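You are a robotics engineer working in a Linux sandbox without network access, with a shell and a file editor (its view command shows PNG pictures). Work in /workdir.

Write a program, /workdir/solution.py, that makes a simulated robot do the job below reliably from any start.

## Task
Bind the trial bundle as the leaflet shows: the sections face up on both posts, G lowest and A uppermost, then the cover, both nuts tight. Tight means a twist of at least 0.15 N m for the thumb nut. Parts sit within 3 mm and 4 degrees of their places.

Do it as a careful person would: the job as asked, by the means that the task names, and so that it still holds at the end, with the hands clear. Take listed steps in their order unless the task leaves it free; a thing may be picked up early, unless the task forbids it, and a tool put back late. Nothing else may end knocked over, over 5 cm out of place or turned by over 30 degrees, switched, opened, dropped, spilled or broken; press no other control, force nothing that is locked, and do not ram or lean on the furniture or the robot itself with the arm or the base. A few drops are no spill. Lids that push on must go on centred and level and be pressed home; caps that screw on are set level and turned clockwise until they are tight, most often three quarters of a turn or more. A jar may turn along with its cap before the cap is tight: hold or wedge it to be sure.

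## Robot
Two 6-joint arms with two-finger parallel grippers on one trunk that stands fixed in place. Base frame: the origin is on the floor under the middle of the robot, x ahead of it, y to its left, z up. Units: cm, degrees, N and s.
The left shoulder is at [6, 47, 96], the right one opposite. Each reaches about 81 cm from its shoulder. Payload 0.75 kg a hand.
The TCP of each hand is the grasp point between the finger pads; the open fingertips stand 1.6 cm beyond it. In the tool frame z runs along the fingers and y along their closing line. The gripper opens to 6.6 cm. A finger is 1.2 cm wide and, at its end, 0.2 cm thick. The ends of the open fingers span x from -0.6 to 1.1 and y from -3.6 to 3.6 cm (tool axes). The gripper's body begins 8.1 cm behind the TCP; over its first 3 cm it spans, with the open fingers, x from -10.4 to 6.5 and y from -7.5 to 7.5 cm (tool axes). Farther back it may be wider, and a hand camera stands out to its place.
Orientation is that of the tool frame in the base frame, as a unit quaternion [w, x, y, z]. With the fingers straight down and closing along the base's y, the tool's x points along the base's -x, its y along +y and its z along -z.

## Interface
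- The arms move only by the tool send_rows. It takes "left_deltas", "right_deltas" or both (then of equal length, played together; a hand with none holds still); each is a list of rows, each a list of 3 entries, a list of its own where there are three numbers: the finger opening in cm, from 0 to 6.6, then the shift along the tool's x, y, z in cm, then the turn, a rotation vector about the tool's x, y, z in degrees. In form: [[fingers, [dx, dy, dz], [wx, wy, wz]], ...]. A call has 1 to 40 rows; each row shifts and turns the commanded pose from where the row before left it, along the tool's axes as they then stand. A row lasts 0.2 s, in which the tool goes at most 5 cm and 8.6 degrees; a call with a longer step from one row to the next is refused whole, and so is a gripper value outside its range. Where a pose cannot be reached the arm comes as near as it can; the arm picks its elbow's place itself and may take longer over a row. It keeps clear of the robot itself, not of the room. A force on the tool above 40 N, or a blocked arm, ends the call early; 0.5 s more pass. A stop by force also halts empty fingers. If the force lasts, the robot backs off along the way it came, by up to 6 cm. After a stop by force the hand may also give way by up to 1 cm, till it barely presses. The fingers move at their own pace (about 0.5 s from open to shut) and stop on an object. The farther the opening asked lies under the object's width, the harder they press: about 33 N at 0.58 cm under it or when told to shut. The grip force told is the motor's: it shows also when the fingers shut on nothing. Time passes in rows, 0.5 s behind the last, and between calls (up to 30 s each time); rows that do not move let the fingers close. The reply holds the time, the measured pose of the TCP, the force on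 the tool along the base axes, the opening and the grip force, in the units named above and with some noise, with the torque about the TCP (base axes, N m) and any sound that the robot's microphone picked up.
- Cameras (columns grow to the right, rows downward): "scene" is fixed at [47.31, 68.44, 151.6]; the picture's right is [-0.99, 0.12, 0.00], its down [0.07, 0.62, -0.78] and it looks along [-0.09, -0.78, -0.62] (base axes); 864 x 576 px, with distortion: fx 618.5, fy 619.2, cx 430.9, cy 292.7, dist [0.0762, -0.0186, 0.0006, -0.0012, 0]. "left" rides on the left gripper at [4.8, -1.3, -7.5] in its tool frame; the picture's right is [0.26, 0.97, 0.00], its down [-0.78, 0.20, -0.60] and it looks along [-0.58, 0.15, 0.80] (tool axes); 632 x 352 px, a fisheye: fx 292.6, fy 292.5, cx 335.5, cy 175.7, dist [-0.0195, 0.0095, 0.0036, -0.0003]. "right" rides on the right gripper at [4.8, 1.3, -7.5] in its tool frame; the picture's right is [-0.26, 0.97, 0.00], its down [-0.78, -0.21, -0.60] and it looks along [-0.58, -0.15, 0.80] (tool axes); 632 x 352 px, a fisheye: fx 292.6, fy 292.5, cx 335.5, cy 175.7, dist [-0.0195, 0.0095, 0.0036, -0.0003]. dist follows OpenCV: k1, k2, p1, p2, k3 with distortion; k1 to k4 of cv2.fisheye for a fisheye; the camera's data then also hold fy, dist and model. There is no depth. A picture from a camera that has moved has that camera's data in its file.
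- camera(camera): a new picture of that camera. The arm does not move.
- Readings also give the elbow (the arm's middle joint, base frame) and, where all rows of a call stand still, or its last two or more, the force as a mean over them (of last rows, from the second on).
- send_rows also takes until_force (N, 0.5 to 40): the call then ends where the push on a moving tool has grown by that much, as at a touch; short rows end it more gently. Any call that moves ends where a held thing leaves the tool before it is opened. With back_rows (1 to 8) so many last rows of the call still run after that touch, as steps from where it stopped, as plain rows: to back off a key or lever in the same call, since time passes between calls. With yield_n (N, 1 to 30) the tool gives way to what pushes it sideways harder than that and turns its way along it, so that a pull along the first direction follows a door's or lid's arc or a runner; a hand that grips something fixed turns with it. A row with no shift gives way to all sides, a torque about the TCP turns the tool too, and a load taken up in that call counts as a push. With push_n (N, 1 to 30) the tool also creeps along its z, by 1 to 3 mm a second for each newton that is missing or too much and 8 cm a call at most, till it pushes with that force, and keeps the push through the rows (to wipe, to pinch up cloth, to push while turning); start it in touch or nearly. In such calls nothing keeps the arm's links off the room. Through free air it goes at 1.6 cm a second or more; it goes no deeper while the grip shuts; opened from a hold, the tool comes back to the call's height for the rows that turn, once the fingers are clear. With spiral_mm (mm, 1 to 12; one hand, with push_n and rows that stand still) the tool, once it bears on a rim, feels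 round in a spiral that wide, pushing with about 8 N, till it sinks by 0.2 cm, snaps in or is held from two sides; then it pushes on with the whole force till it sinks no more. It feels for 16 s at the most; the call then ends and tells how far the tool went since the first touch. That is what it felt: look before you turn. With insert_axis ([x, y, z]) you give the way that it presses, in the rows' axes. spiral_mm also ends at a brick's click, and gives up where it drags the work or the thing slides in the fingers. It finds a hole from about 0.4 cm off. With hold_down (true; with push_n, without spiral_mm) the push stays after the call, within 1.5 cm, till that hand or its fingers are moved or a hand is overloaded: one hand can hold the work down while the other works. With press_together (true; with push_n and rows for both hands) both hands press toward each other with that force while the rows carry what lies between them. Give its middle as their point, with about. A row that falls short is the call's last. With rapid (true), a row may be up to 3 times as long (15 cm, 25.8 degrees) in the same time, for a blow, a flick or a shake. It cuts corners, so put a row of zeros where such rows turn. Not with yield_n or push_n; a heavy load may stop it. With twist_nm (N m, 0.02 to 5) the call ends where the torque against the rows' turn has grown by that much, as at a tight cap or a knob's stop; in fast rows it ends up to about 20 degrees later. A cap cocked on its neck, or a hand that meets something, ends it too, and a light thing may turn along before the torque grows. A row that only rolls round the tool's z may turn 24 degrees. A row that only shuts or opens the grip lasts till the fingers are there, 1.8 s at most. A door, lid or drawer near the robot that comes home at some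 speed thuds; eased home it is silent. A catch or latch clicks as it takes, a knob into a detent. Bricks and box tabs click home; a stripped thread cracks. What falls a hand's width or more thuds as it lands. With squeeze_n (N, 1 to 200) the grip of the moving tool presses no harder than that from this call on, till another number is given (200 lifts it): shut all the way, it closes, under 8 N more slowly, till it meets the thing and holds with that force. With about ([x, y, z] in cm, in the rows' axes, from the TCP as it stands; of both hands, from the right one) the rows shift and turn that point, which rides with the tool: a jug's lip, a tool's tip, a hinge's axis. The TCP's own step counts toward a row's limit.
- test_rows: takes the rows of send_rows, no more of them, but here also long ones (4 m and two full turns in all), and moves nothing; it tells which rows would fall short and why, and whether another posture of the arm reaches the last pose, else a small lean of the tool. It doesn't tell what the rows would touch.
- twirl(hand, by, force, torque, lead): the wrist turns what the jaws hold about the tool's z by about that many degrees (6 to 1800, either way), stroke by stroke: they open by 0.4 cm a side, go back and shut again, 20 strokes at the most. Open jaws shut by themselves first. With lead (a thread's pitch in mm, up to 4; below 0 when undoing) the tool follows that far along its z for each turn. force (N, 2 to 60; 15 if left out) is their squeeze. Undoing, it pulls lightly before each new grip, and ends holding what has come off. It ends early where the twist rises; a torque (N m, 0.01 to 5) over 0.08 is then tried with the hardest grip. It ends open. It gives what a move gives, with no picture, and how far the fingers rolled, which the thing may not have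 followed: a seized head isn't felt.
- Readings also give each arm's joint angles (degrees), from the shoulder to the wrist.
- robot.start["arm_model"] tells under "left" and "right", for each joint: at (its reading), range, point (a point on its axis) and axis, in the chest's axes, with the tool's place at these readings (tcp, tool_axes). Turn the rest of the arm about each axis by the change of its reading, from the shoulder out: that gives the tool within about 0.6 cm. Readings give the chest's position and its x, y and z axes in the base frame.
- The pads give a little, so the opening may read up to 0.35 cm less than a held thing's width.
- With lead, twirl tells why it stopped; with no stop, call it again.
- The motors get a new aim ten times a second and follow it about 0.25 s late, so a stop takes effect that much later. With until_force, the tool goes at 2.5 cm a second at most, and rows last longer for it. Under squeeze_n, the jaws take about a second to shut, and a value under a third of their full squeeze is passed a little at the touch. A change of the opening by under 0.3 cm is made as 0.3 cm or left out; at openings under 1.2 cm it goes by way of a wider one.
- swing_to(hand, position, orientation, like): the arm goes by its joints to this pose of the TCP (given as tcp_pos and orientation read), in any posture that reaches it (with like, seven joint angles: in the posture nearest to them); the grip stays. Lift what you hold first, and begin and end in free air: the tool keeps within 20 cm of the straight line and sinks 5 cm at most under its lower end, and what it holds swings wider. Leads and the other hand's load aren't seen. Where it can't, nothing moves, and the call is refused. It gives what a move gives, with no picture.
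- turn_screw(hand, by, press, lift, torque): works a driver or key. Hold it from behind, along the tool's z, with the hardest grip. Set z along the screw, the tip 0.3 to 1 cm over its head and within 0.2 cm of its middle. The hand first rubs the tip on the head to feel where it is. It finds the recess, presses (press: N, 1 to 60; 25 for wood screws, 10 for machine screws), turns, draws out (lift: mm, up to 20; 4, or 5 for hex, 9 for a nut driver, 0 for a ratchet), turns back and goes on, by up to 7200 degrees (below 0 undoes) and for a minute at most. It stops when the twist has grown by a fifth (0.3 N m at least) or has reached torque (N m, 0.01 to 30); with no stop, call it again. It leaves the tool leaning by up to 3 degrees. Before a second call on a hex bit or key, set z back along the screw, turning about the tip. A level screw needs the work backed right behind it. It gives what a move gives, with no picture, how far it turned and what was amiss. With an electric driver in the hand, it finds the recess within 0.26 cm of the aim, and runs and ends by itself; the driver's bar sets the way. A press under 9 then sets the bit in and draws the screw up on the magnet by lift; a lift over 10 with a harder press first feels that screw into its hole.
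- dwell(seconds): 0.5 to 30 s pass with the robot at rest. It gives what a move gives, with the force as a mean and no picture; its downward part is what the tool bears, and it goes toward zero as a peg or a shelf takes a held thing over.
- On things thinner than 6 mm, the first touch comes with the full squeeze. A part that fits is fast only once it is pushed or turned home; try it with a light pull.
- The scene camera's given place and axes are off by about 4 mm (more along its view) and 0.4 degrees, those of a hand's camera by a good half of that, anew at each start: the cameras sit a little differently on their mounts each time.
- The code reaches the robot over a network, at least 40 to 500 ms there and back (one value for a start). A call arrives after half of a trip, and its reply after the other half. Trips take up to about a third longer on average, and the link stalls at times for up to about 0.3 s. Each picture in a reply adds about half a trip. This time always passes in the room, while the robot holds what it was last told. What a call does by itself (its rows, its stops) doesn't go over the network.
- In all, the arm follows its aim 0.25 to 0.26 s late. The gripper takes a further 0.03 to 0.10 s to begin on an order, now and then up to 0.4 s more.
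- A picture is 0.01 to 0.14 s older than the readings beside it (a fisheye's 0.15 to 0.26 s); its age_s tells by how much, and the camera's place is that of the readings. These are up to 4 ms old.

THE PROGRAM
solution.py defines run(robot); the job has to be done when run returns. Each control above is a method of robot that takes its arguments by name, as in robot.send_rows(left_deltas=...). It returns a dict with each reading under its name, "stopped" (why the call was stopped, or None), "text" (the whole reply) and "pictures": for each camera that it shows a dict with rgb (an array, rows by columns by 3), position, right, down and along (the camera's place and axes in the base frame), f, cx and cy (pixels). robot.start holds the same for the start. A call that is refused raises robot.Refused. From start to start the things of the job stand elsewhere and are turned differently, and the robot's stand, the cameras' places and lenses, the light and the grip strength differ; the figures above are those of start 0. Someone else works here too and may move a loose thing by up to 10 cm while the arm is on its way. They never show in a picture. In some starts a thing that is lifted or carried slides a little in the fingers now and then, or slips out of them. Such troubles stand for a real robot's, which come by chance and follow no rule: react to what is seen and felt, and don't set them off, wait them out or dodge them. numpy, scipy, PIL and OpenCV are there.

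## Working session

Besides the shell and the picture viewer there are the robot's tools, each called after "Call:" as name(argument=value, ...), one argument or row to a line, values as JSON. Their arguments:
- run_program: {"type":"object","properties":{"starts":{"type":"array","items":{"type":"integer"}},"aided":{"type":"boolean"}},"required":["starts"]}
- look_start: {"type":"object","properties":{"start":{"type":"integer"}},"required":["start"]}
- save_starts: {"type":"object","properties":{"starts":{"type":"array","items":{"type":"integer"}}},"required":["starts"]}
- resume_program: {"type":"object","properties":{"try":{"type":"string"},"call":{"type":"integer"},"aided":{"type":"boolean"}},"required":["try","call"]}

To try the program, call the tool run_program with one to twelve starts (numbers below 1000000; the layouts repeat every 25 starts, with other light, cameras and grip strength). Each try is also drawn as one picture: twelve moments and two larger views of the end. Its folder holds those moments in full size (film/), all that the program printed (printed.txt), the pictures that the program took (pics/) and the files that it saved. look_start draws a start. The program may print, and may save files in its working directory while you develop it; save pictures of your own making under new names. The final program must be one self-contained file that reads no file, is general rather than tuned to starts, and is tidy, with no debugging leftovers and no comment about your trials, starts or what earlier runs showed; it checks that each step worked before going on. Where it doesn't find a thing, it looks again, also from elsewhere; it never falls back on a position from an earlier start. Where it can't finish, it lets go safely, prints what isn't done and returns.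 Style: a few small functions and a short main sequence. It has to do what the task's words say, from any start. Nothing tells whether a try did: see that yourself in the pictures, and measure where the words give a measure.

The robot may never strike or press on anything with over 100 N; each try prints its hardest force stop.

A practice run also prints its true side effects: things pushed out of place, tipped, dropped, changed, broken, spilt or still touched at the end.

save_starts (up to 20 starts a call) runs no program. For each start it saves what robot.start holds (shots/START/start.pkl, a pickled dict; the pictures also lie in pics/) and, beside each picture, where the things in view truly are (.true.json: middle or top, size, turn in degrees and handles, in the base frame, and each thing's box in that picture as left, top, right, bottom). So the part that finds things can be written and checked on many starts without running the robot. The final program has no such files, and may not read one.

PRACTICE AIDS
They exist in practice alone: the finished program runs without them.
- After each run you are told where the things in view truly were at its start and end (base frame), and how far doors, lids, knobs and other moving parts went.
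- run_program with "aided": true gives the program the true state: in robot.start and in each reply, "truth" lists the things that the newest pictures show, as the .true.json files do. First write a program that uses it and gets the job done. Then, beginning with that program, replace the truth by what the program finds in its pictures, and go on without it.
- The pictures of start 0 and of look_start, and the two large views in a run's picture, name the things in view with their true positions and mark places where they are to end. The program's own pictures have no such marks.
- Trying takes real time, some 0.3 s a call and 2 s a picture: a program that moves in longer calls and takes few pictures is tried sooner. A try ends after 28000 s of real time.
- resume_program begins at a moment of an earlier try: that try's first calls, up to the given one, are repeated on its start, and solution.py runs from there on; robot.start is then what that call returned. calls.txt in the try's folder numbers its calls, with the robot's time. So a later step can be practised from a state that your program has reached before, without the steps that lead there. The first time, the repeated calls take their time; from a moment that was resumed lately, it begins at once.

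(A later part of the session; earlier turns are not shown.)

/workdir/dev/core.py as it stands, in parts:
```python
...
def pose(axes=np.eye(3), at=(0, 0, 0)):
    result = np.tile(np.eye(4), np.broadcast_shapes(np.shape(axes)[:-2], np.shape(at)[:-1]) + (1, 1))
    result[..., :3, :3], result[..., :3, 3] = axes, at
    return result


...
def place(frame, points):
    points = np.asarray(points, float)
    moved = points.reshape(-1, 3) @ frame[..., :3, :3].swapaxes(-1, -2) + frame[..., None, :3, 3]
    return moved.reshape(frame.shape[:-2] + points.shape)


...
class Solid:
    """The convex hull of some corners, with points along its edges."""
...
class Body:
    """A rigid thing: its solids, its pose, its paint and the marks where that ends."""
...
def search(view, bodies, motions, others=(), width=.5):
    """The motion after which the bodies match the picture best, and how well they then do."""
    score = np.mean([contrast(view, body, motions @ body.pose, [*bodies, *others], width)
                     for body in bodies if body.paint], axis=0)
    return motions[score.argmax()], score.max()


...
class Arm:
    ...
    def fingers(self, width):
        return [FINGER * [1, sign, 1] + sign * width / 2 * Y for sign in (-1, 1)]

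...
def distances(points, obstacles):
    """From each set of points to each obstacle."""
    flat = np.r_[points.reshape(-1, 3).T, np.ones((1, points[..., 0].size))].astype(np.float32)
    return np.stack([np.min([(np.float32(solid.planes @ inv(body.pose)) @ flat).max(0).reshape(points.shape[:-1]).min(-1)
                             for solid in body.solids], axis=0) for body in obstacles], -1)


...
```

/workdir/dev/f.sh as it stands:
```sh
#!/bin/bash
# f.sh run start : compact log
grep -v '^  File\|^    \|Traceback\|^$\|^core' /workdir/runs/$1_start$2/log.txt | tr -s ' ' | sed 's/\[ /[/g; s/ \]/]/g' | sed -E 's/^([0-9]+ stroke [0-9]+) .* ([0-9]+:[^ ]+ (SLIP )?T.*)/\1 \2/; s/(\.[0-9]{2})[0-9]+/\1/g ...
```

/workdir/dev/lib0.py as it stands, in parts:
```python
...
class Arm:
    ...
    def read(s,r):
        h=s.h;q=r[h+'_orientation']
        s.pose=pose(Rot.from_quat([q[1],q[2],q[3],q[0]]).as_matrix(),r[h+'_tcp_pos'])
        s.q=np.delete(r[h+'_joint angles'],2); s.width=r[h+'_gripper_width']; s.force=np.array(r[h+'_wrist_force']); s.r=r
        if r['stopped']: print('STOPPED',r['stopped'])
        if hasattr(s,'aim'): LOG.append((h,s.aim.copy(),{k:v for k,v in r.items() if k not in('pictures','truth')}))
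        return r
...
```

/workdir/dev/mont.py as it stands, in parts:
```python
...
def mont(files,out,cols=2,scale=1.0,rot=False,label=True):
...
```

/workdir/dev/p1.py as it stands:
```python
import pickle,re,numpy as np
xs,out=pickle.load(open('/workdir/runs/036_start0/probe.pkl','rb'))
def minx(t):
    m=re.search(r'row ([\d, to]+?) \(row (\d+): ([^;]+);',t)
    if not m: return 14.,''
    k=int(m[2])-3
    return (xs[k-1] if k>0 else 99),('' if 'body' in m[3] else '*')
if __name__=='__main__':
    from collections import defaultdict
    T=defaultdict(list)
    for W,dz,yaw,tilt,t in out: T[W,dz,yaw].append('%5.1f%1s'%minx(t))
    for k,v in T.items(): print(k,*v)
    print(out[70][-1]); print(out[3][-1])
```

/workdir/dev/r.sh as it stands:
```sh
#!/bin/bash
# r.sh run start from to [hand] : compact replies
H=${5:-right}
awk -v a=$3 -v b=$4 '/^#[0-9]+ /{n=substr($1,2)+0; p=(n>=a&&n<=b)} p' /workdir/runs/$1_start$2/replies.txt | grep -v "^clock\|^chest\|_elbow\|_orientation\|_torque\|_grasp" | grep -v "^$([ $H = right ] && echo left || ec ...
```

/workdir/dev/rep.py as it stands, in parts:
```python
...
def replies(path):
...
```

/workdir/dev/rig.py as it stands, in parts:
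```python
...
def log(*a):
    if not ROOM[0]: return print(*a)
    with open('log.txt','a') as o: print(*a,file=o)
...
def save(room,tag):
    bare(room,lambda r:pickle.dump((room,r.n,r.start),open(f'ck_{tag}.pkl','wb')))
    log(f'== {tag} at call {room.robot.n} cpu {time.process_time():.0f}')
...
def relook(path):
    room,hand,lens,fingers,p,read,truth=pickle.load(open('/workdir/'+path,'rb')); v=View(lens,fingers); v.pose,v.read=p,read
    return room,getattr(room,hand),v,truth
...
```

```bash
cd /workdir && cat dev/rig.py | head -150
```

```text
"""dev harness: checkpoints, timing, view log"""
from d2 import *
import time, os, traceback, gzip, copy as _copy
ROOM=[None]
def log(*a):
    if not ROOM[0]: return print(*a)
    with open('log.txt','a') as o: print(*a,file=o)
class Spy:
    """counts calls so that checkpoints can be resumed"""
    def __init__(s,robot): s._r=robot; s.n=0; s.start=robot.start; s.Refused=robot.Refused; s.truth=robot.start.get('truth')
    def __getattr__(s,k):
        f=getattr(s._r,k)
        def g(**kw):
            s.n+=1; r=f(**kw)
            if r.get('truth'): s.truth=r['truth']
            if r.get('stopped'): print('  STOP',s.n,k,r['stopped'][:70]); log('  STOP',s.n,k,r['stopped'],[(t['name'][:9],t['centre'],t['tilt']) for t in s.truth or []])
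            if 'heard' in r.get('text','') or 'sound' in r.get('text',''): log('  SOUND',s.n,[l for l in r['text'].split('\n') if 'heard' in l or 'sound' in l])
            with open('replies.txt','a') as o: o.write(f'#{s.n} {sys._getframe(1).f_code.co_name}<{sys._getframe(2).f_code.co_name}<{sys._getframe(3).f_code.co_name} {k} {({a:(len(b) if "deltas" in a else b) for a,b in kw.items()})}\n{r.get("text")}\n')
            return r
        return g
def bare(room,f):
    r=room.robot; keep=[(a,a.reply) for a in(room.left,room.right)]
    room.robot=room.left.robot=room.right.robot=None
    for a,rep in keep: a.reply={k:v for k,v in rep.items() if k!='pictures'}
    try: f(r)
    finally: room.robot=room.left.robot=room.right.robot=r
def save(room,tag):
    bare(room,lambda r:pickle.dump((room,r.n,r.start),open(f'ck_{tag}.pkl','wb')))
    log(f'== {tag} at call {room.robot.n} cpu {time.process_time():.0f}')
def begin(robot):
    ROOM[0]=Room(Spy(robot)); return ROOM[0]
def load(robot,path):
    room,n,start=pickle.load(open('/workdir/'+path,'rb')); r=Spy(robot); r.n=n; r.start=start; room.robot=room.left.robot=room.right.robot=r; ROOM[0]=room
    room.stand=Room(r).stand; room.__dict__.setdefault('bound',[])
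    return room
_look=core.Arm.look
def look(arm):
    v=_look(arm); room=ROOM[0]
    bare(room,lambda r:pickle.dump((room,arm.hand,v.lens,v.fingers,v.pose,v.read,r.truth),open(f'look{r.n:03d}.pkl','wb')))
    return v
core.Arm.look=look
def relook(path):
    room,hand,lens,fingers,p,read,truth=pickle.load(open('/workdir/'+path,'rb')); v=View(lens,fingers); v.pose,v.read=p,read
    return room,getattr(room,hand),v,truth
_fit=core.fit
def logged(view,shown,free,others=(),*a):
    met=_fit(view,shown,free,others,*a); views=[view]
    if ROOM[0] and sys._getframe(1).f_code.co_name!='see_nut': cv2.imwrite(f'fit{ROOM[0].robot.n:03d}_{sys._getframe(1).f_code.co_name}.jpg',overlay(views[0],shown,others,scale=1.5 if views[0].fingers else 1),[cv2.IMWRITE_JPEG_QUALITY,88])
    return met
core.fit=logged
NAMES=dict(zip(['costs','exhibits','letters','reports','statements','orders','pleadings','front'],[e[0] for e in STACK]))
def true_of(name):
    T=ROOM[0].robot.truth if ROOM[0] else None
    for t in T or []:
        n=t['name'].split()[0]
        if NAMES.get(n,n)==name: return t
def true_holes(plate):
    t,b=true_of(plate.name),true_of('back')
    if not(t and b): return ''
    a=np.radians(t['yaw']+90); L=(6.2 if plate.name=='cover' else 6.9); k=np.radians(t['tilt'])
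    d=np.array(t['centre'])+L*np.array([np.cos(a)*np.cos(k),np.sin(a),-np.sin(k)])-b['centre']-[6.2,0,2.7+plate.thickness/2]
    return f"true {d} yaw {t['yaw']+90:.0f} tilt {t['tilt']}"
QUIET=['settle']
def true_nuts():
    return ' '.join(f"T{t['centre'][:2]}{t['foot_top_z']} y{t['yaw']:.0f} t{t['tilt']}" for t in (ROOM[0].robot.truth if ROOM[0] else None) or [] if t['name'].startswith('thumb') and norm(np.array(t['centre'])-ROOM[0].right.tool[:3,3])<7)
def _print(*a,**k):
    if a[0] in QUIET:
        with open('quiet.txt','a') as o: print(ROOM[0].robot.n,*a,file=o)
        return
    if a[0]=='held' and a[4]==1 and abs(a[3][:3]).max()<.5 and abs(a[3][3:]).max()<2.5 and a[2][0]>.7*a[2][1]: return
    if a[0] in('holes','lies'):
        p=[p for p in ROOM[0].plates if p not in ROOM[0].stack][0]; a=(*a,true_holes(p))
    if a[0] in('nut','over','down','seat','stroke'): a=(*a,true_nuts())
    log(ROOM[0].robot.n if ROOM[0] else '',*a)
core.print=_print
```

```bash
cd /workdir && cat dev/mont.py dev/lk.py dev/lk2.py; python3 -c "
import cv2,numpy as np
ims=[cv2.imread(f'runs/038_start20/fit{n}_see_held.jpg') for n in ('097','100')]
print(ims[0].shape)
cv2.imwrite('view/a.png',np.vstack(ims))"
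```

```text
import sys, cv2, numpy as np
def mont(files,out,cols=2,scale=1.0,rot=False,label=True):
    ims=[]
    for f in files:
        im=cv2.imread(f) if isinstance(f,str) else f
        if rot: im=im[::-1,::-1].copy()
        if scale!=1: im=cv2.resize(im,None,fx=scale,fy=scale,interpolation=cv2.INTER_CUBIC if scale>1 else cv2.INTER_AREA)
        if isinstance(f,str) and label: cv2.putText(im,f.split('/')[-1],(5,18),0,0.55,(0,255,255),1)
        ims.append(im)
    H=max(i.shape[0] for i in ims); W=max(i.shape[1] for i in ims)
    ims=[cv2.copyMakeBorder(i,0,H-i.shape[0],0,W-i.shape[1],0) for i in ims]
    while len(ims)%cols: ims.append(np.zeros_like(ims[0]))
    cv2.imwrite(out,np.vstack([np.hstack(ims[i:i+cols]) for i in range(0,len(ims),cols)]))
if __name__=='__main__':
    mont(sys.argv[5:],sys.argv[1],int(sys.argv[2]),float(sys.argv[3]),sys.argv[4]=='1')
"""python lk.py out cols scale run n n n... : raw looks with the model overlaid"""
from rig import *
def show(run,n,scale):
    room,arm,v,truth=relook(f'runs/{run}/look{int(n):03d}.pkl')
    im=overlay(v,[room.stack[-1],room.posts,*filter(None,[arm.held])],[room.jig],scale=scale)
    cv2.putText(im,f'{run} {n}',(5,18),0,0.55,(0,255,255),1); return im
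if __name__=='__main__':
    mont([show(sys.argv[4],n,float(sys.argv[3])) for n in sys.argv[5:]],'/workdir/view/'+sys.argv[1],int(sys.argv[2]))
"""python lk2.py out half scale run:n[:x,y] ... : crops round the true nuts / a point"""
from rig import *
def show(spec,h,scale):
    run,n,*pt=spec.split(':'); room,arm,v,truth=relook(f'runs/{run}/look{int(n):03d}.pkl')
    p=np.array([*map(float,pt[0].split(',')),74.7])
    im=overlay(v,[],scale=scale,crop=(p,int(h*scale)),gamma=.7)
    cv2.putText(im,f'{run[9:]} {n}',(5,18),0,0.55,(0,255,255),1); return im
mont([show(s,int(sys.argv[2]),float(sys.argv[3])) for s in sys.argv[4:]],'/workdir/view/'+sys.argv[1],3)
(528, 948, 3)
```

View /workdir/view/a.png

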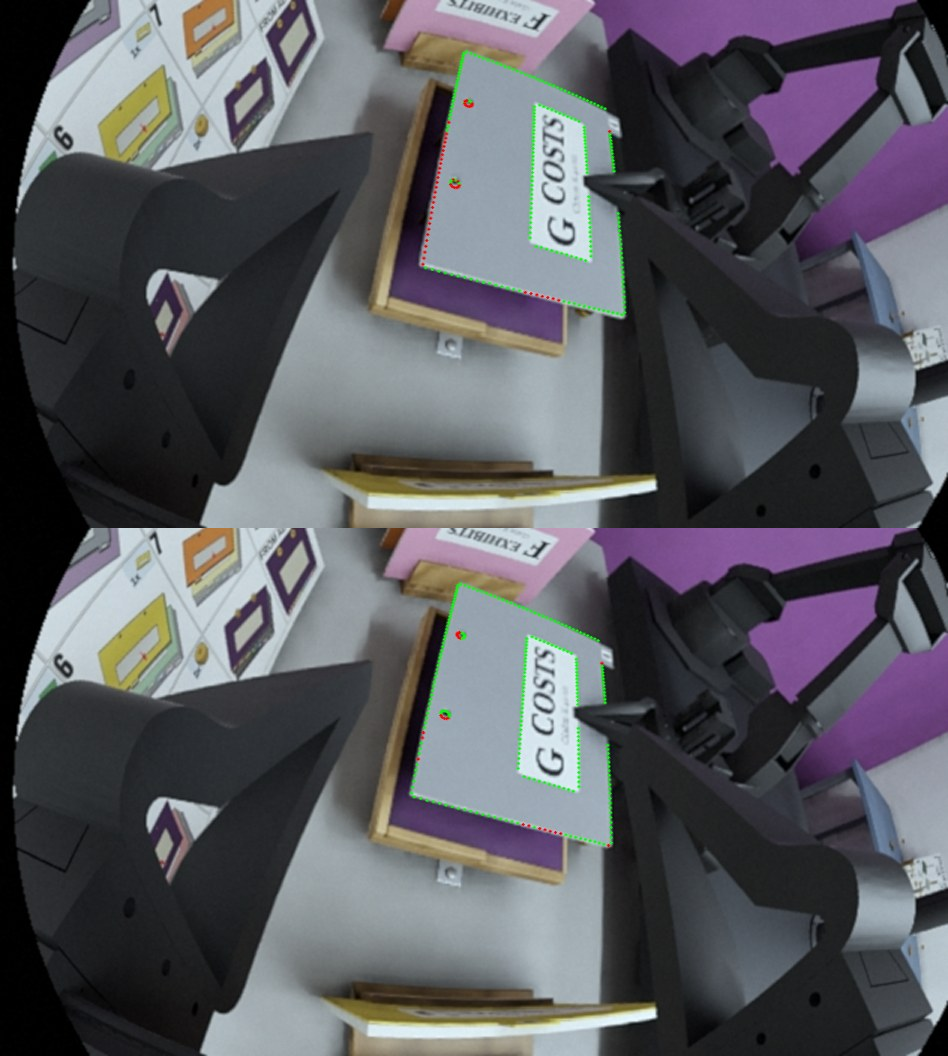

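```bash
cd /workdir && cat > dev/th1.py <<'EOF'
"""threading statistics: python th1.py run"""
from rig import *
import re,glob
rows=[]
for d in sorted(glob.glob(f'/workdir/runs/{sys.argv[1]}_start*')):
    L=[l for l in open(d+'/log.txt')]
    calls=open(d+'/replies.txt').read()
    th={int(n) for n in re.findall(r'#(\d+) send<follow<thread',calls)}
    H=[]
    for l in L:
        m=re.match(r'(\d+) holes \[(.*?)\] *(true \[(.*?)\])?',l)
        if m: H.append((int(m[1]),np.array(m[2].split(),float),np.array(m[4].split(),float) if m[4] else np.full(3,np.nan)))
        if l.startswith('=='): H.append(l.split()[1])
    out=[];cur=[]
    for a,b in zip(H,H[1:]):
        if isinstance(a,str):
            continue
        if isinstance(b,str):
            out.append(b+':'+''.join(cur)); cur=[]; continue
        if a[0]+1 in th and a[1][2]>-.5:
            ok=max(b[1][2],b[1][5])<-.55
            room,arm,v,_=relook(f'{d[9:]}/look{a[0]:03d}.pkl')
            s=v.pose[:3,3]-place(room.jig.pose,POST_TOP*Z)
            cur.append('+' if ok else '-'); rows.append([ok,len(cur),*((a[1][:3]+a[1][3:])/2),*a[2],*s,int(d.split('start')[1])])
    print(d[14:],' '.join(out),''.join(cur))
R=np.array(rows,float); np.save('/tmp/th.npy',R)
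F=R[R[:,1]==1]; print('first tries',len(F),'ok',F[:,0].mean())
np.set_printoptions(precision=2,suppress=True,linewidth=150)
print('ok mean/sd true-est',np.nanmean((F[:,5:8]-F[:,2:5])[F[:,0]==1],0),np.nanstd((F[:,5:8]-F[:,2:5])[F[:,0]==1],0))
print('dist pct',np.percentile(norm(F[:,8:11],axis=1),[0,25,50,75,100]))
print(F[F[:,0]==0][:,2:])
EOF
cd dev && python3 th1.py 038
```

```text
038_start1 G:+ F:+ E:+ D:+ C:+ B:+ A:-+ r:+ 
038_start10 G:+ F:+ E:+ D:+ C:+ B:+ A:+ r:+ 
038_start12 G:+ F:+ E:+ D:+ C:+ B:+ A:+ r:+ 
038_start13 G:+ F:+ E:+ D:+ C:+ B:+ A:+ r:+ 
038_start18 G:+ F:-+ E:+ D:+ C:+ B:+ A:+ r:+ 
038_start2 G:+ F:+ E:+ D:-+ C:+ B:+ A:+ r:+ 
038_start20  ------
038_start3 G:+ F:+ E:+ D:+ C:+ B:+ A:+ r:+ 
038_start6 G:+ F:--+ E:+ D:+ C:+ B:--+ A:+ r:-+ 
038_start7 G:+ F:+ E:+ D:+ C:+ B:+ A:+ r:+ 
038_start8 G:+ F:+ E:+ D:+ C:--+ B:+ A:+ r:+ 
038_start9 G:-+ F:-+ E:+ D:+ C:+ B:+ A:+ r:+ 
first tries 89 ok 0.8876404494382022
ok mean/sd true-est [0.02 0.01 0.13] [0.07 0.11 0.1 ]
dist pct [22.78 30.23 31.74 33.04 39.59]
[[  0.03  -0.11   0.49  -0.01  -0.1    0.59 -19.18  17.1   14.35   1.  ]
 [ -0.01  -0.1    0.45   0.09   0.     0.54 -14.04  20.16  15.98  18.  ]
 [  0.04  -0.01   0.48  -0.12   0.2    0.62 -21.98  20.01  17.38   2.  ]
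 [ -0.07   0.1    0.58   0.17   0.18   1.1    8.23  21.52  23.23  20.  ]
 [  0.04  -0.05   0.65   0.19  -0.3    0.54 -22.44  23.4   20.82   6.  ]
 [ -0.02   0.01   0.58   0.09  -0.08   0.66 -19.31  19.4   16.32   6.  ]
 [  0.07  -0.04   0.58   0.1   -0.19   0.68 -19.75  20.57  17.72   6.  ]
 [ -0.07   0.07   0.53  -0.01   0.     0.59 -16.67  19.58  17.08   8.  ]
 [  0.01  -0.03   0.59   0.1   -0.2    0.56 -16.7   19.59  21.71   9.  ]
 [  0.    -0.01   0.51   0.19   0.     0.64 -26.57  18.82  20.65   9.  ]]
```

```bash
cd /workdir/dev && sed -n '/^def overlay/,/^def /p' d2.py | head -30; cat > th2.py <<'EOF'
from rig import *
ims=[]
for n,kind in (68,'register'),(97,'see_held'),(100,'see_held'),(121,'see_held'):
    im=cv2.imread(f'/workdir/runs/038_start20/fit{n:03d}_{kind}.jpg')[30:370,350:660]
    ims.append(cv2.resize(im,None,fx=1.6,fy=1.6,interpolation=cv2.INTER_CUBIC))
mont(ims,'/workdir/view/a.png',2)
EOF
python3 th2.py
```

```text
def overlay(view,shown,others=(),scale=2,reach=2,crop=None,wire=(),gamma=1):
    im=cv2.resize(view.lens['rgb'][:,:,::-1],None,fx=scale,fy=scale,interpolation=cv2.INTER_CUBIC)
    if gamma!=1: im=(255*(im/255)**gamma).astype(np.uint8)
    for b in shown:
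        pts,n,miss,w=crossings(view,b,[*shown,*others],reach)
        if not len(pts): continue
        px=view.project(pts)
        for p,nn,m,ww in zip(px,n,miss,w):
            c=(0,255,0) if ww>0 and abs(m)<1.2 else (0,0,255)
            cv2.circle(im,tuple(np.round(((p+.5)*scale-.5)*16).astype(int)),14,c,-1,cv2.LINE_AA,4)
    for b in wire:
        for s in b.solids:
            px=(view.project(place(b.pose,s.points))+.5)*scale-.5
            cv2.polylines(im,[cv2.convexHull(px.astype(np.int32))],True,(255,255,0),1)
    if crop is not None:
        c=((view.project(np.array([crop[0]]))[0])*scale).astype(int); h=crop[1]
        im=cv2.copyMakeBorder(im,h,h,h,h,0); c=np.clip(c,0,np.array(im.shape[1::-1])-2*h); im=im[c[1]:c[1]+2*h,c[0]:c[0]+2*h]
    return im
class Fake:
    def __init__(s,n): s.start=pickle.load(open(f'/workdir/shots/{n}/start.pkl','rb'))
```

View /workdir/view/a.png

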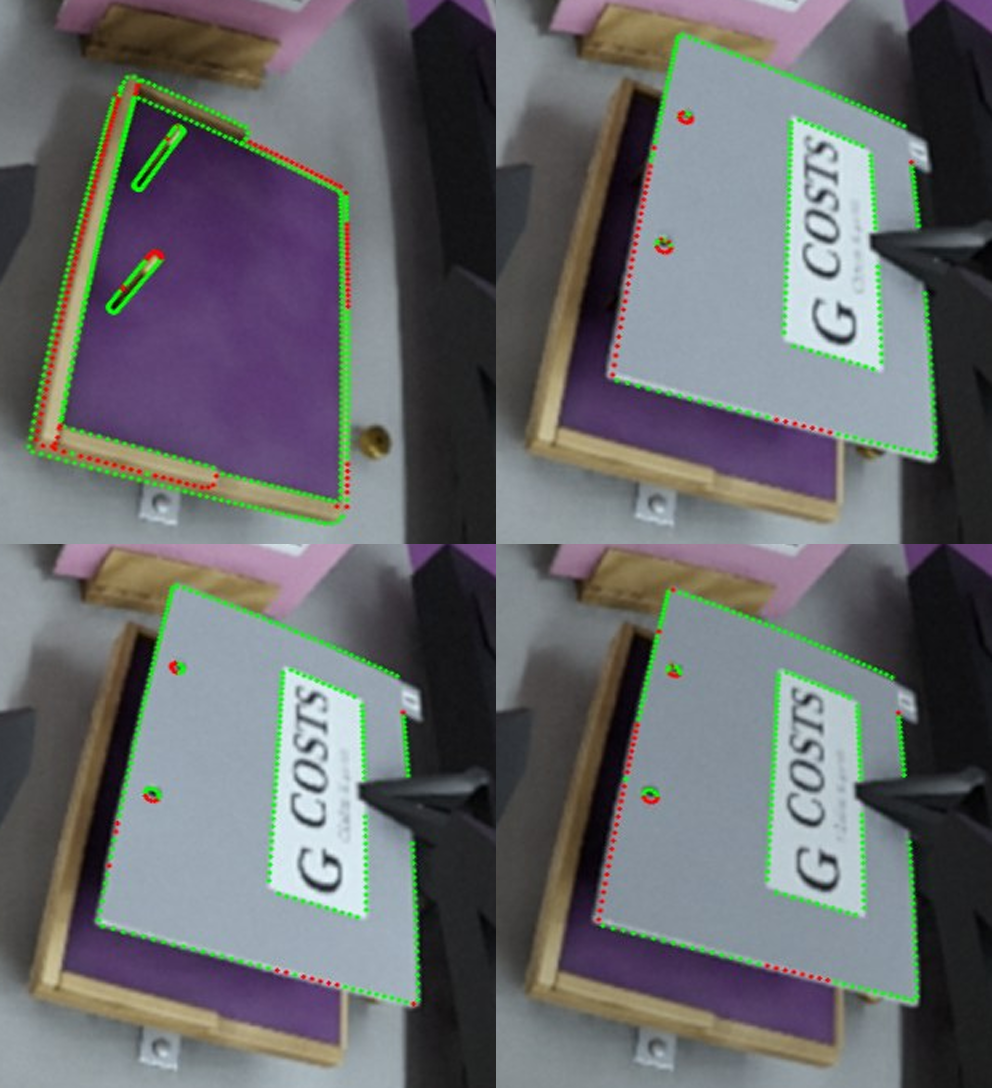

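```bash
cd /workdir/dev && cat p2.py | head -40; cat > k1.py <<'EOF'
from rig import *
import re
room,arm,v,_=relook('runs/038_start12/look451.pkl')
txt=open('/workdir/runs/038_start12/replies.txt').read()
np.set_printoptions(precision=2,suppress=True,linewidth=150)
S=LINKS[2]+[Solid(f) for f in arm.fingers(3.5)]
for m in re.finditer(r'#(\d+) (.*?)(?=\n#\d|\Z)',txt,re.S):
    if 'out of reach' in m[2] and int(m[1])>440:
        p=np.array(re.search(r'right_tcp_pos: \[(.*?)\]',m[2])[1].split(','),float); w,*q=np.array(re.search(r'right_orientation: \[(.*?)\]',m[2])[1].split(','),float)
        T=pose(Rotation.from_quat([*q,w]).as_matrix(),p)
        d=[distances(place(T,s.points)[None],[Body([box((-40,18),(-90,90),(78,83.3))])])[0,0] for s in S]
        print(m[1],p,T[:3,2],T[:3,1],np.array(d),re.search(r'short by (\S+)',m[2])[1])
print(arm.errors)
EOF
python3 k1.py | head -40
```

```text
from t3 import *
from p1 import xs,out,minx
from collections import defaultdict
room=setup(0); arm=room.right
core.LINKS[2][2]=box((-10.4,-3),(-2.6,2.6),(-15,-9.3))
core.LINKS[2][3]=Solid(np.r_[grid((2.6,5.3),(-2.4,2.4),[-7]),grid((2.6,6.5),(-2.4,2.4),(-9.3,-10.6))])
stand=Body([box((-40,18.3),(-90,90),(78,84.2))])
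T=defaultdict(list)
for W,dz,yaw,tilt,t in out:
    x,f=minx(t)
    if f or not W: continue
    j=arm.solve(shift(x+.2,-8,74+dz)@pinch(yaw,tilt))
    T[dz,yaw].append('%5.1f'%gaps(arm,j,[stand],3.5)[0,0] if x<36 else '    -')
for k,v in T.items(): print(k,*v)
453 [19.08 -4.36 76.16] [-0.29 -0.01 -0.96] [-0.02 -1.    0.02] [1.31 2.9  2.49 5.55 0.35 0.28] 0.4
455 [19.03 -4.15 76.36] [-0.3  -0.   -0.95] [-0.01 -1.    0.01] [1.43 2.98 2.72 5.58 0.31 0.26] 0.4
457 [19.01 -4.07 76.61] [-0.31 -0.   -0.95] [-0.01 -1.    0.01] [1.64 3.14 2.97 5.58 0.28 0.25] 0.4
[-1.88 -0.   -0.75  5.23  1.24 -2.21  0.68 -0.19 -0.04 -0.   -0.01 -0.05 -0.3   0.02  0.07 -0.28 -0.09 -0.04]
```

View /workdir/runs/038_start12/film.png

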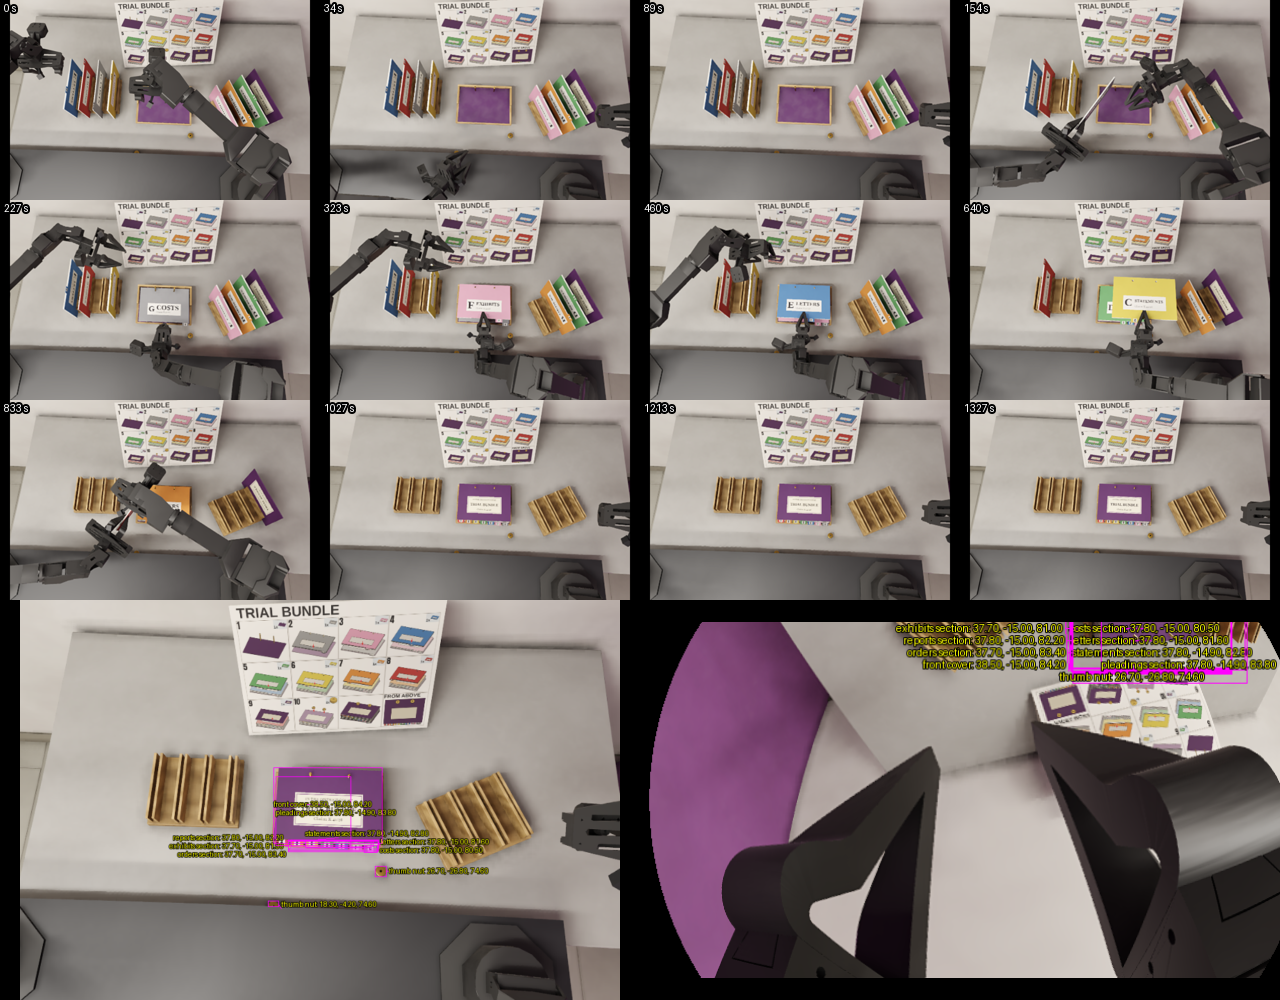

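```bash
cd /workdir && dev/r.sh 038 12 462 486 right 330 | sed 's/right joints allow.*//' ; sed -n 53,64p runs/038_start12/quiet.txt
```

```text
#462 follow<travel  {deltas: 34} p: [21.87 -2.48 80.2] F: [-4.4 -9.2 1.9] w: 3.47 J: [62.8 54.6 0.0 57.9 18.3 94.7 -124.7] 
#463 look<look<pick_nut dwell {seconds: 0.5} p: [21.84 -2.47 80.2] F: [-2.9 -8.8 2.0] mean force: [-4.16 -8.38 1.48] w: 3.47 J: [62.8 54.6 0.0 57.9 18.4 94.8 -124.8] 
#464 look<look<pick_nut camera {camera: right} taken 
#465 follow<settle  {deltas: 3} p: [21.01 -2.84 78.69] F: [5.1 12.6 -3.5] w: 3.47 J: [63.5 54.3 0.0 61.6 18.3 91.1 -125.2] 
#466 follow<settle  {deltas: 10} p: [19.26 -3.64 76.58] F: [1.7 1.1 2.0] w: 3.47 J: [64.7 54.3 0.0 66.4 19.1 87.0 -126.6] 
#467 follow<settle  {deltas: 2} p: [20.55 -3.08 78.32] F: [-0.4 -1.9 -4.0] w: 3.47 J: [63.8 54.4 0.0 62.4 18.4 90.8 -125.6] 
#468 follow<settle  {deltas: 9} p: [19.34 -3.67 76.54] F: [1.0 2.8 2.3] w: 3.47 J: [64.6 54.3 0.0 66.5 19.0 86.9 -126.5] 
#469 follow<settle  {deltas: 2} p: [20.52 -3.05 78.4] F: [0.5 -0.2 -4.2] w: 3.47 J: [63.9 54.3 0.0 62.5 18.5 90.8 -125.7] 
#470 follow<settle  {deltas: 9} p: [19.31 -3.6 76.6] F: [1.2 2.7 2.0] w: 3.47 J: [64.6 54.3 0.0 66.5 19.3 87.0 -126.5] 
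#471 follow<settle  {deltas: 2} p: [20.58 -3.3 78.4] F: [-1.7 -0.8 -3.8] w: 3.47 J: [63.8 53.7 0.0 63.5 18.1 90.2 -125.7] 
#472 follow<settle  {deltas: 9} p: [19.34 -3.71 76.59] F: [0.8 1.8 2.2] w: 3.47 J: [64.7 54.0 0.0 67.0 19.0 86.4 -126.5] 
#473 follow<glide  {deltas: 5} p: [21.98 -2.07 82.18] F: [-4.7 -8.0 0.2] w: 3.47 J: [63.0 53.4 0.0 56.1 18.2 97.2 -124.0] 
#474 follow<travel  {deltas: 31} p: [26.54 -47.66 121.8] F: [4.9 0.6 6.0] w: 3.47 J: [1.4 -34.4 0.0 91.7 -3.3 101.2 0.8] 
#475 follow<travel  {deltas: 29} p: [21.4 -3.62 81.31] F: [-0.3 0.5 2.7] w: 3.47 J: [62.8 38.6 0.0 82.9 19.0 69.7 -124.8] 
#476 look<look<pick_nut dwell {seconds: 0.5} p: [21.31 -3.6 81.17] F: [0.1 -0.8 2.3] mean force: [-0.22 -1.0 2.25] w: 3.47 J: [63.0 38.8 0.0 82.8 19.0 69.5 -124.8] 
#477 look<look<pick_nut camera {camera: right} taken 
#478 follow<settle  {deltas: 3} p: [20.82 -2.91 80.59] F: [1.8 1.8 1.6] w: 3.47 J: [63.9 38.8 0.0 83.9 19.5 66.3 -124.8] 
#479 follow<settle  {deltas: 14} p: [18.99 -4.07 76.82] F: [0.3 1.1 2.8] w: 3.47 J: [65.1 41.9 0.0 87.1 20.7 62.9 -125.9] 
#480 follow<settle  {deltas: 1} p: [20.17 -3.77 78.59] F: [-1.9 -0.9 -3.6] w: 3.47 J: [64.0 41.0 0.0 84.6 19.8 66.4 -125.1] 
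#481 follow<settle  {deltas: 9} p: [18.96 -4.05 76.94] F: [2.3 1.1 2.4] w: 3.47 J: [65.1 41.7 0.0 87.2 20.7 62.7 -125.7] 
#482 follow<settle  {deltas: 1} p: [20.07 -4.03 78.51] F: [-1.4 -1.1 -4.3] w: 3.47 J: [64.0 40.5 0.0 85.8 19.9 65.5 -125.3] 
#483 follow<settle  {deltas: 8} p: [19.02 -4.17 76.79] F: [0.8 2.0 3.1] w: 3.47 J: [65.0 41.8 0.0 87.4 20.7 62.6 -125.9] 
#484 follow<settle  {deltas: 1} p: [19.98 -3.84 78.65] F: [0.0 -0.7 -4.2] w: 3.47 J: [64.2 40.7 0.0 85.1 19.8 66.0 -124.9] 
#485 follow<settle  {deltas: 9} p: [19.05 -4.02 76.94] F: [1.8 1.5 2.1] w: 3.47 J: [65.1 41.7 0.0 87.1 20.6 62.8 -125.8] 
#486 follow<glide  {deltas: 5} p: [21.34 -3.7 82.94] F: [-0.7 -1.6 -4.2] w: 3.47 J: [62.9 37.2 0.0 82.1 18.6 72.3 -124.1] 

466 settle [0.18 0.47 1.55]
468 settle [0.26 0.44 1.5 ]
470 settle [0.24 0.51 1.57]
472 settle [0.26 0.4  1.55]
479 settle [0.23 0.34 1.62]
481 settle [0.2  0.36 1.74]
483 settle [0.26 0.24 1.59]
485 settle [0.29 0.39 1.74]
492 settle [0.29 0.3  1.64]
494 settle [0.21 0.41 1.65]
496 settle [0.42 0.3  1.57]
498 settle [0.27 0.34 1.5 ]
```

```bash
cd /workdir && grep -c "out of reach" runs/038_start*/replies.txt; grep -h "out of reach" runs/03[0-8]_start*/replies.txt | cut -c1-200 | sed -E 's/[0-9]+/N/g' | sort | uniq -c | sort -rn | head; echo; dev/f.sh 038 13 150 | grep -v "holes\|stroke \|lies" | tail -75
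```

```text
runs/038_start1/replies.txt:0
runs/038_start10/replies.txt:0
runs/038_start12/replies.txt:3
runs/038_start13/replies.txt:0
runs/038_start18/replies.txt:0
runs/038_start2/replies.txt:0
runs/038_start20/replies.txt:1
runs/038_start3/replies.txt:0
runs/038_start6/replies.txt:0
runs/038_start7/replies.txt:0
runs/038_start8/replies.txt:0
runs/038_start9/replies.txt:0
      4 right hand out of reach, approached as far as the arm can: row N (row N: the arm would meet the robot's body; short by N.N cm and N.N degrees)

443 spots [0.95] [33.78 -8.08 74.]
443 nut 0 [53 54] [33.8 -8.06 73.96] [0. -0. 1.] T[33.4, -7.8][74.0, 75.3] y-97 t0
450 grip 2.02 [-0.08 0.17 0.1 -0.13 0.07 -0.02]
455 nut 0 [32 40] [56.14 -13.57 86.54] [0.02 -0. 1.] T[55.6, -13.1][86.7, 88.0] y-38 t1
455 post 1 [58 82 21 23 0 0] [-0.2 -0.23 -0.]
466 nut 0 [38 40] [54.96 -14.68 85.26] [-0. -0. 1.] T[54.4, -14.2][85.4, 86.7] y-38 t0
466 seat [-0.11 -0.11 -0.19] T[54.4, -14.2][85.4, 86.7] y-38 t0
470 nut 0 [38 40] [56.26 -13.75 86.36] [0.01 0. 1.] T[55.7, -13.3][86.5, 87.8] y-38 t0
470 post 1 [57 81 20 23 0 0] [-0.11 -0.21 -0.]
481 nut 0 [36 40] [55.04 -14.43 85.25] [-0.01 -0.01 1.] T[54.5, -14.0][85.4, 86.8] y-39 t2
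481 seat [-0.13 0.12 -0.19] T[54.5, -14.0][85.4, 86.8] y-39 t2
485 nut 0 [40 40] [55.82 -13.82 86.41] [0. 0.01 1.] T[55.3, -13.4][86.5, 87.9] y-38 t1
485 post 7 [51 77 17 18 0 0] [-0.1 -0.15 0.04]
496 nut 0 [38 40] [55.08 -14.64 85.26] [-0.01 -0.01 1.] T[54.5, -14.2][85.4, 86.8] y-39 t2
496 seat [-0.11 -0.14 -0.23] T[54.5, -14.2][85.4, 86.8] y-39 t2
500 nut 0 [37 40] [47.24 -10.26 87.14] [-0. 0. 1.] T[46.7, -9.8][87.2, 88.5] y-23 t1
505 pinch right [18.75 -8.84 0.] 4.01 0.24 [43.15 39.05 69.51 -4.07 63.44 25.97]
508 spots [0.95] [47.28 -10.34 84.2]
508 nut 0 [53 54] [47.13 -10.43 84.17] [0. -0. 1.] T[46.6, -10.0][84.3, 85.6] y-23 t0
516 grip 3.52 [0.25 -0.1 0.27 0.17 0.54 -0.07]
517 pinch right [2.93 -8.44 -0.01] 3.99 0.24 [43.92 39.94 67.91 -6.07 65.9 43.18]
520 spots [0.95] [47.03 -10.34 84.2]
520 nut 0 [52 54] [47.11 -10.43 84.18] [0. -0. 1.] T[46.6, -10.0][84.3, 85.6] y-23 t0
527 grip 2.02 [0.03 -0.05 0.32 0.21 0.06 0.08]
532 nut 0 [37 40] [55.93 -14.06 85.96] [0.03 0.01 1.] T[55.4, -13.6][86.1, 87.4] y5 t1
532 post 7 [49 75 16 19 0 0] [0.06 -0.12 0.04]
543 nut 0 [34 36] [55.13 -14.58 85.2] [-0.03 -0.02 1.] T[54.5, -14.2][85.3, 86.8] y6 t4
543 seat [-0.21 -0.12 -0.29] T[54.5, -14.2][85.3, 86.8] y6 t4
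547 nut 1 [34 40] [55.86 -13.95 86.07] [-0.12 -0.07 0.99] T[55.2, -13.5][86.1, 87.8] y7 t6
550 nut 0 [31 34] [47.18 -10.6 86.73] [-0.03 0.02 1.] T[46.5, -10.3][86.8, 88.2] y142 t2
555 pinch right [18.75 -8.84 0.] 4.01 0.24 [43.15 39.05 69.51 -4.07 63.44 25.97]
558 spots [0.95] [47.03 -10.34 84.2]
558 nut 0 [51 54] [47.01 -10.43 84.17] [0. -0. 1.] T[46.4, -10.0][84.3, 85.6] y141 t0
561 grip 2.02 [-0.04 -0.14 0.01 0.05 -0.07 0.17]
566 nut 0 [35 40] [56.03 -13.99 86.23] [0.01 0. 1.] T[55.5, -13.5][86.4, 87.8] y143 t0
566 post 3 [50 75 15 19 0 0] [-0.01 -0.1 -0.03]
577 nut 0 [37 40] [55.19 -14.53 85.22] [-0.01 -0.01 1.] T[54.6, -14.1][85.4, 86.7] y143 t1
577 seat [-0.09 -0.09 -0.21] T[54.6, -14.1][85.4, 86.7] y143 t1
581 nut 0 [36 40] [55.93 -13.96 86.07] [0.01 0.01 1.] T[55.4, -13.5][86.3, 87.6] y143 t1
581 post 9 [49 73 14 19 0 0] [0.11 -0.05 -0.01]
592 nut 0 [38 40] [55.3 -14.4 84.63] [0.01 0. 1.] T[54.8, -13.9][84.8, 86.1] y143 t0
592 seat [-0.1 -0.01 -0.81] T[54.8, -13.9][84.8, 86.1] y143 t0
594 strokes -24 [470 320]
598 nut 6 [53 54] [55.47 -14.43 84.6] [-0. 0. 1.] T[54.8, -13.9][84.8, 86.1] y143 t0
== n0 at call 813 cpu 70
817 spots [0.95] [36.78 -23.34 74.]
817 nut 12 [53 54] [36.76 -23.21 73.93] [-0. 0. 1.] 
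817 pinch right [339.74 -21.33 -0.06] 1.78 0.54 [48.81 27.21 120.2 -40.83 31.31 104.13]
821 spots [0.95] [36.53 -23.09 74.]
821 nut 0 [53 54] [36.45 -23.11 73.93] [0. -0. 1.] T[36.0, -22.8][74.0, 75.3] y-71 t0
826 grip 2.18 [-0.17 -0. 0.18 0.1 -0.33 -0.27]
831 nut 0 [40 44] [55.77 -5.83 85.8] [0.02 0.02 1.] T[55.2, -5.4][85.9, 87.3] y-6 t1
831 post 3 [40 55 15 18 0 0] [0.04 -0.04 0.01]
842 nut 0 [39 44] [55.24 -6.9 85.28] [0.01 0.01 1.] T[54.7, -6.4][85.4, 86.7] y-6 t0
842 seat [-0.08 -0.51 -0.18] T[54.7, -6.4][85.4, 86.7] y-6 t0
846 nut 0 [42 44] [55.9 -5.78 86.41] [-0. -0. 1.] T[55.3, -5.3][86.5, 87.9] y-6 t1
846 post 1 [44 56 16 18 0 0] [0.05 -0.05 0.01]
857 nut 0 [40 44] [55.12 -6.44 85.28] [0. 0.01 1.] T[54.5, -6.0][85.4, 86.7] y-8 t1
857 seat [-0.22 -0.05 -0.17] T[54.5, -6.0][85.4, 86.7] y-8 t1
861 nut 0 [38 44] [55.8 -5.93 85.94] [0.01 0.01 1.] T[55.2, -5.5][86.0, 87.4] y-9 t1
861 post 1 [42 56 17 18 0 0] [0.07 -0.03 -0.03]
872 nut 0 [38 41] [55.09 -6.66 85.2] [-0.07 -0.07 1.] T[54.4, -6.3][85.2, 86.9] y-25 t7
872 seat [-0.26 -0.29 -0.23] T[54.4, -6.3][85.2, 86.9] y-25 t7
876 nut 0 [40 41] [47.03 -10.53 86.6] [0.01 -0. 1.] T[46.4, -10.1][86.7, 88.0] y5 t1
883 pinch right [86.03 -21.87 -0.08] 2.59 0.47 [35.59 35.18 78.84 20.91 53.47 -61.13]
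886 spots [0.95] [47.28 -10.34 84.2]
886 nut 0 [54 54] [47.31 -10.4 84.16] [0. 0. 1.] T[46.6, -10.0][84.3, 85.6] y6 t0
889 grip 2.13 [-0.19 -0.01 -0.02 0.29 -0.53 0.26]
894 nut 0 [39 44] [55.75 -5.96 86.22] [0.02 0.02 1.] T[55.2, -5.5][86.3, 87.7] y-34 t1
894 post 1 [44 59 17 18 0 0] [0.05 -0.04 0.01]
905 nut 0 [42 44] [55.3 -6.39 84.89] [-0. -0.01 1.] T[54.7, -5.9][85.0, 86.3] y-33 t2
905 seat [-0.03 -0.01 -0.57] T[54.7, -5.9][85.0, 86.3] y-33 t2
907 strokes -36 [455 345]
911 nut 0 [48 54] [55.47 -6.37 84.65] [0. -0. 1.] T[54.8, -5.9][84.8, 86.1] y-21 t0
== n1 at call 1127 cpu 88
```

```bash
cd /workdir && for s in 1 2 3 6 7 8 9 10 13 18; do echo "$s: $(dev/f.sh 038 $s | grep ' seat ' | sed -E 's/^[0-9]+ seat //; s/ T.*//' | tr '\n' ' ')"; done; for s in 1 2 3 6 7 8 9 10 13 18; do echo "$s: $(grep ' stroke ' runs/038_start$s/log.txt | awk '{print}' | python3 -c "
import sys,re
L=[l for l in sys.stdin]
out=[]
for a,b in zip(L,L[1:]+['0 stroke 0']):
    if int(b.split()[2])<=int(a.split()[2]):
        t=re.findall(r'\d+:(\S+?)/',a); out.append(a.split()[2]+' '+','.join(t[-4:])+(' SLIP' if 'SLIP' in a else ''))
print(out)")"; done; grep -B12 -A3 "out of reach" runs/038_start20/replies.txt | grep "^#\|out of"
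```

```text
1: [-0.05 0.04 -0.12] [0.17 -0.01 -0.09] [-0.19 -0.03 -0.74] [0.25 -0.2 -0.11] [0.21 0.02 -0.28] [0.25 -0.12 -0.09] [0.04 -0.02 -0.86] 
2: [0.02 0.01 -0.86] [-0.01 -0.03 -0.79] 
3: [0. -0.04 -0.58] [0.01 0.02 -0.8] 
6: [0.23 0.05 -0.11] [-0.06 0.02 -0.73] [-0.01 0.01 -0.68] 
7: [-0.04 -0.02 -0.83] [0.25 0.26 -0.14] [0.05 0.02 -0.8] 
8: [-0.01 0. -0.83] [-0.01 0.21 -0.16] [-0.05 -0.04 -0.74] 
9: [0.05 0.01 -0.66] [-0.03 -0. -0.7] 
10: [-0.05 0.02 -0.79] [0.06 0. -0.73] 
13: [-0.11 -0.11 -0.19] [-0.13 0.12 -0.19] [-0.11 -0.14 -0.23] [-0.21 -0.12 -0.29] [-0.09 -0.09 -0.21] [-0.1 -0.01 -0.81] [-0.08 -0.51 -0.18] [-0.22 -0.05 -0.17] [-0.26 -0.29 -0.23] [-0.03 -0.01 -0.57] 
18: [-0.04 -0.03 -0.81] [-0.09 -0.04 -0.74] [0.08 0. -0.83] 
1: ['2275 0.30,0.28,0.30,0.32', '2495 -0.10,0.20,0.26,0.32']
2: ['2375 0.23,0.10,0.05 SLIP', '2270 0.01,0.21,0.35,0.11 SLIP']
3: ['2335 0.24,0.28,0.26,0.30', '2370 0.33,0.17,0.02 SLIP']
6: ['2275 0.23,0.29,0.26,0.34', '2305 0.20,0.27,0.27,0.30']
7: ['2275 0.03,0.29,0.24,0.34', '2305 0.24,0.01,0.28,0.31']
8: ['2320 0.17,0.37', '2400 0.25,0.27 SLIP']
9: ['2365 0.33,-0.03,0.31,-0.06 SLIP', '2415 0.34,0.17 SLIP']
10: ['2230 0.17,0.23,0.23,0.30', '2350 0.23,0.27,0.27,0.38']
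13: ['2625 0.18,0.00 SLIP', '2385 0.33 SLIP']
18: ['2275 0.17,0.25,0.27,0.30', '125 -0.03', '2215 0.37,0.16 SLIP']
right hand out of reach, approached as far as the arm can: row 4 (row 4: the arm would meet the robot's body; short by 0.5 cm and 0.0 degrees)
```

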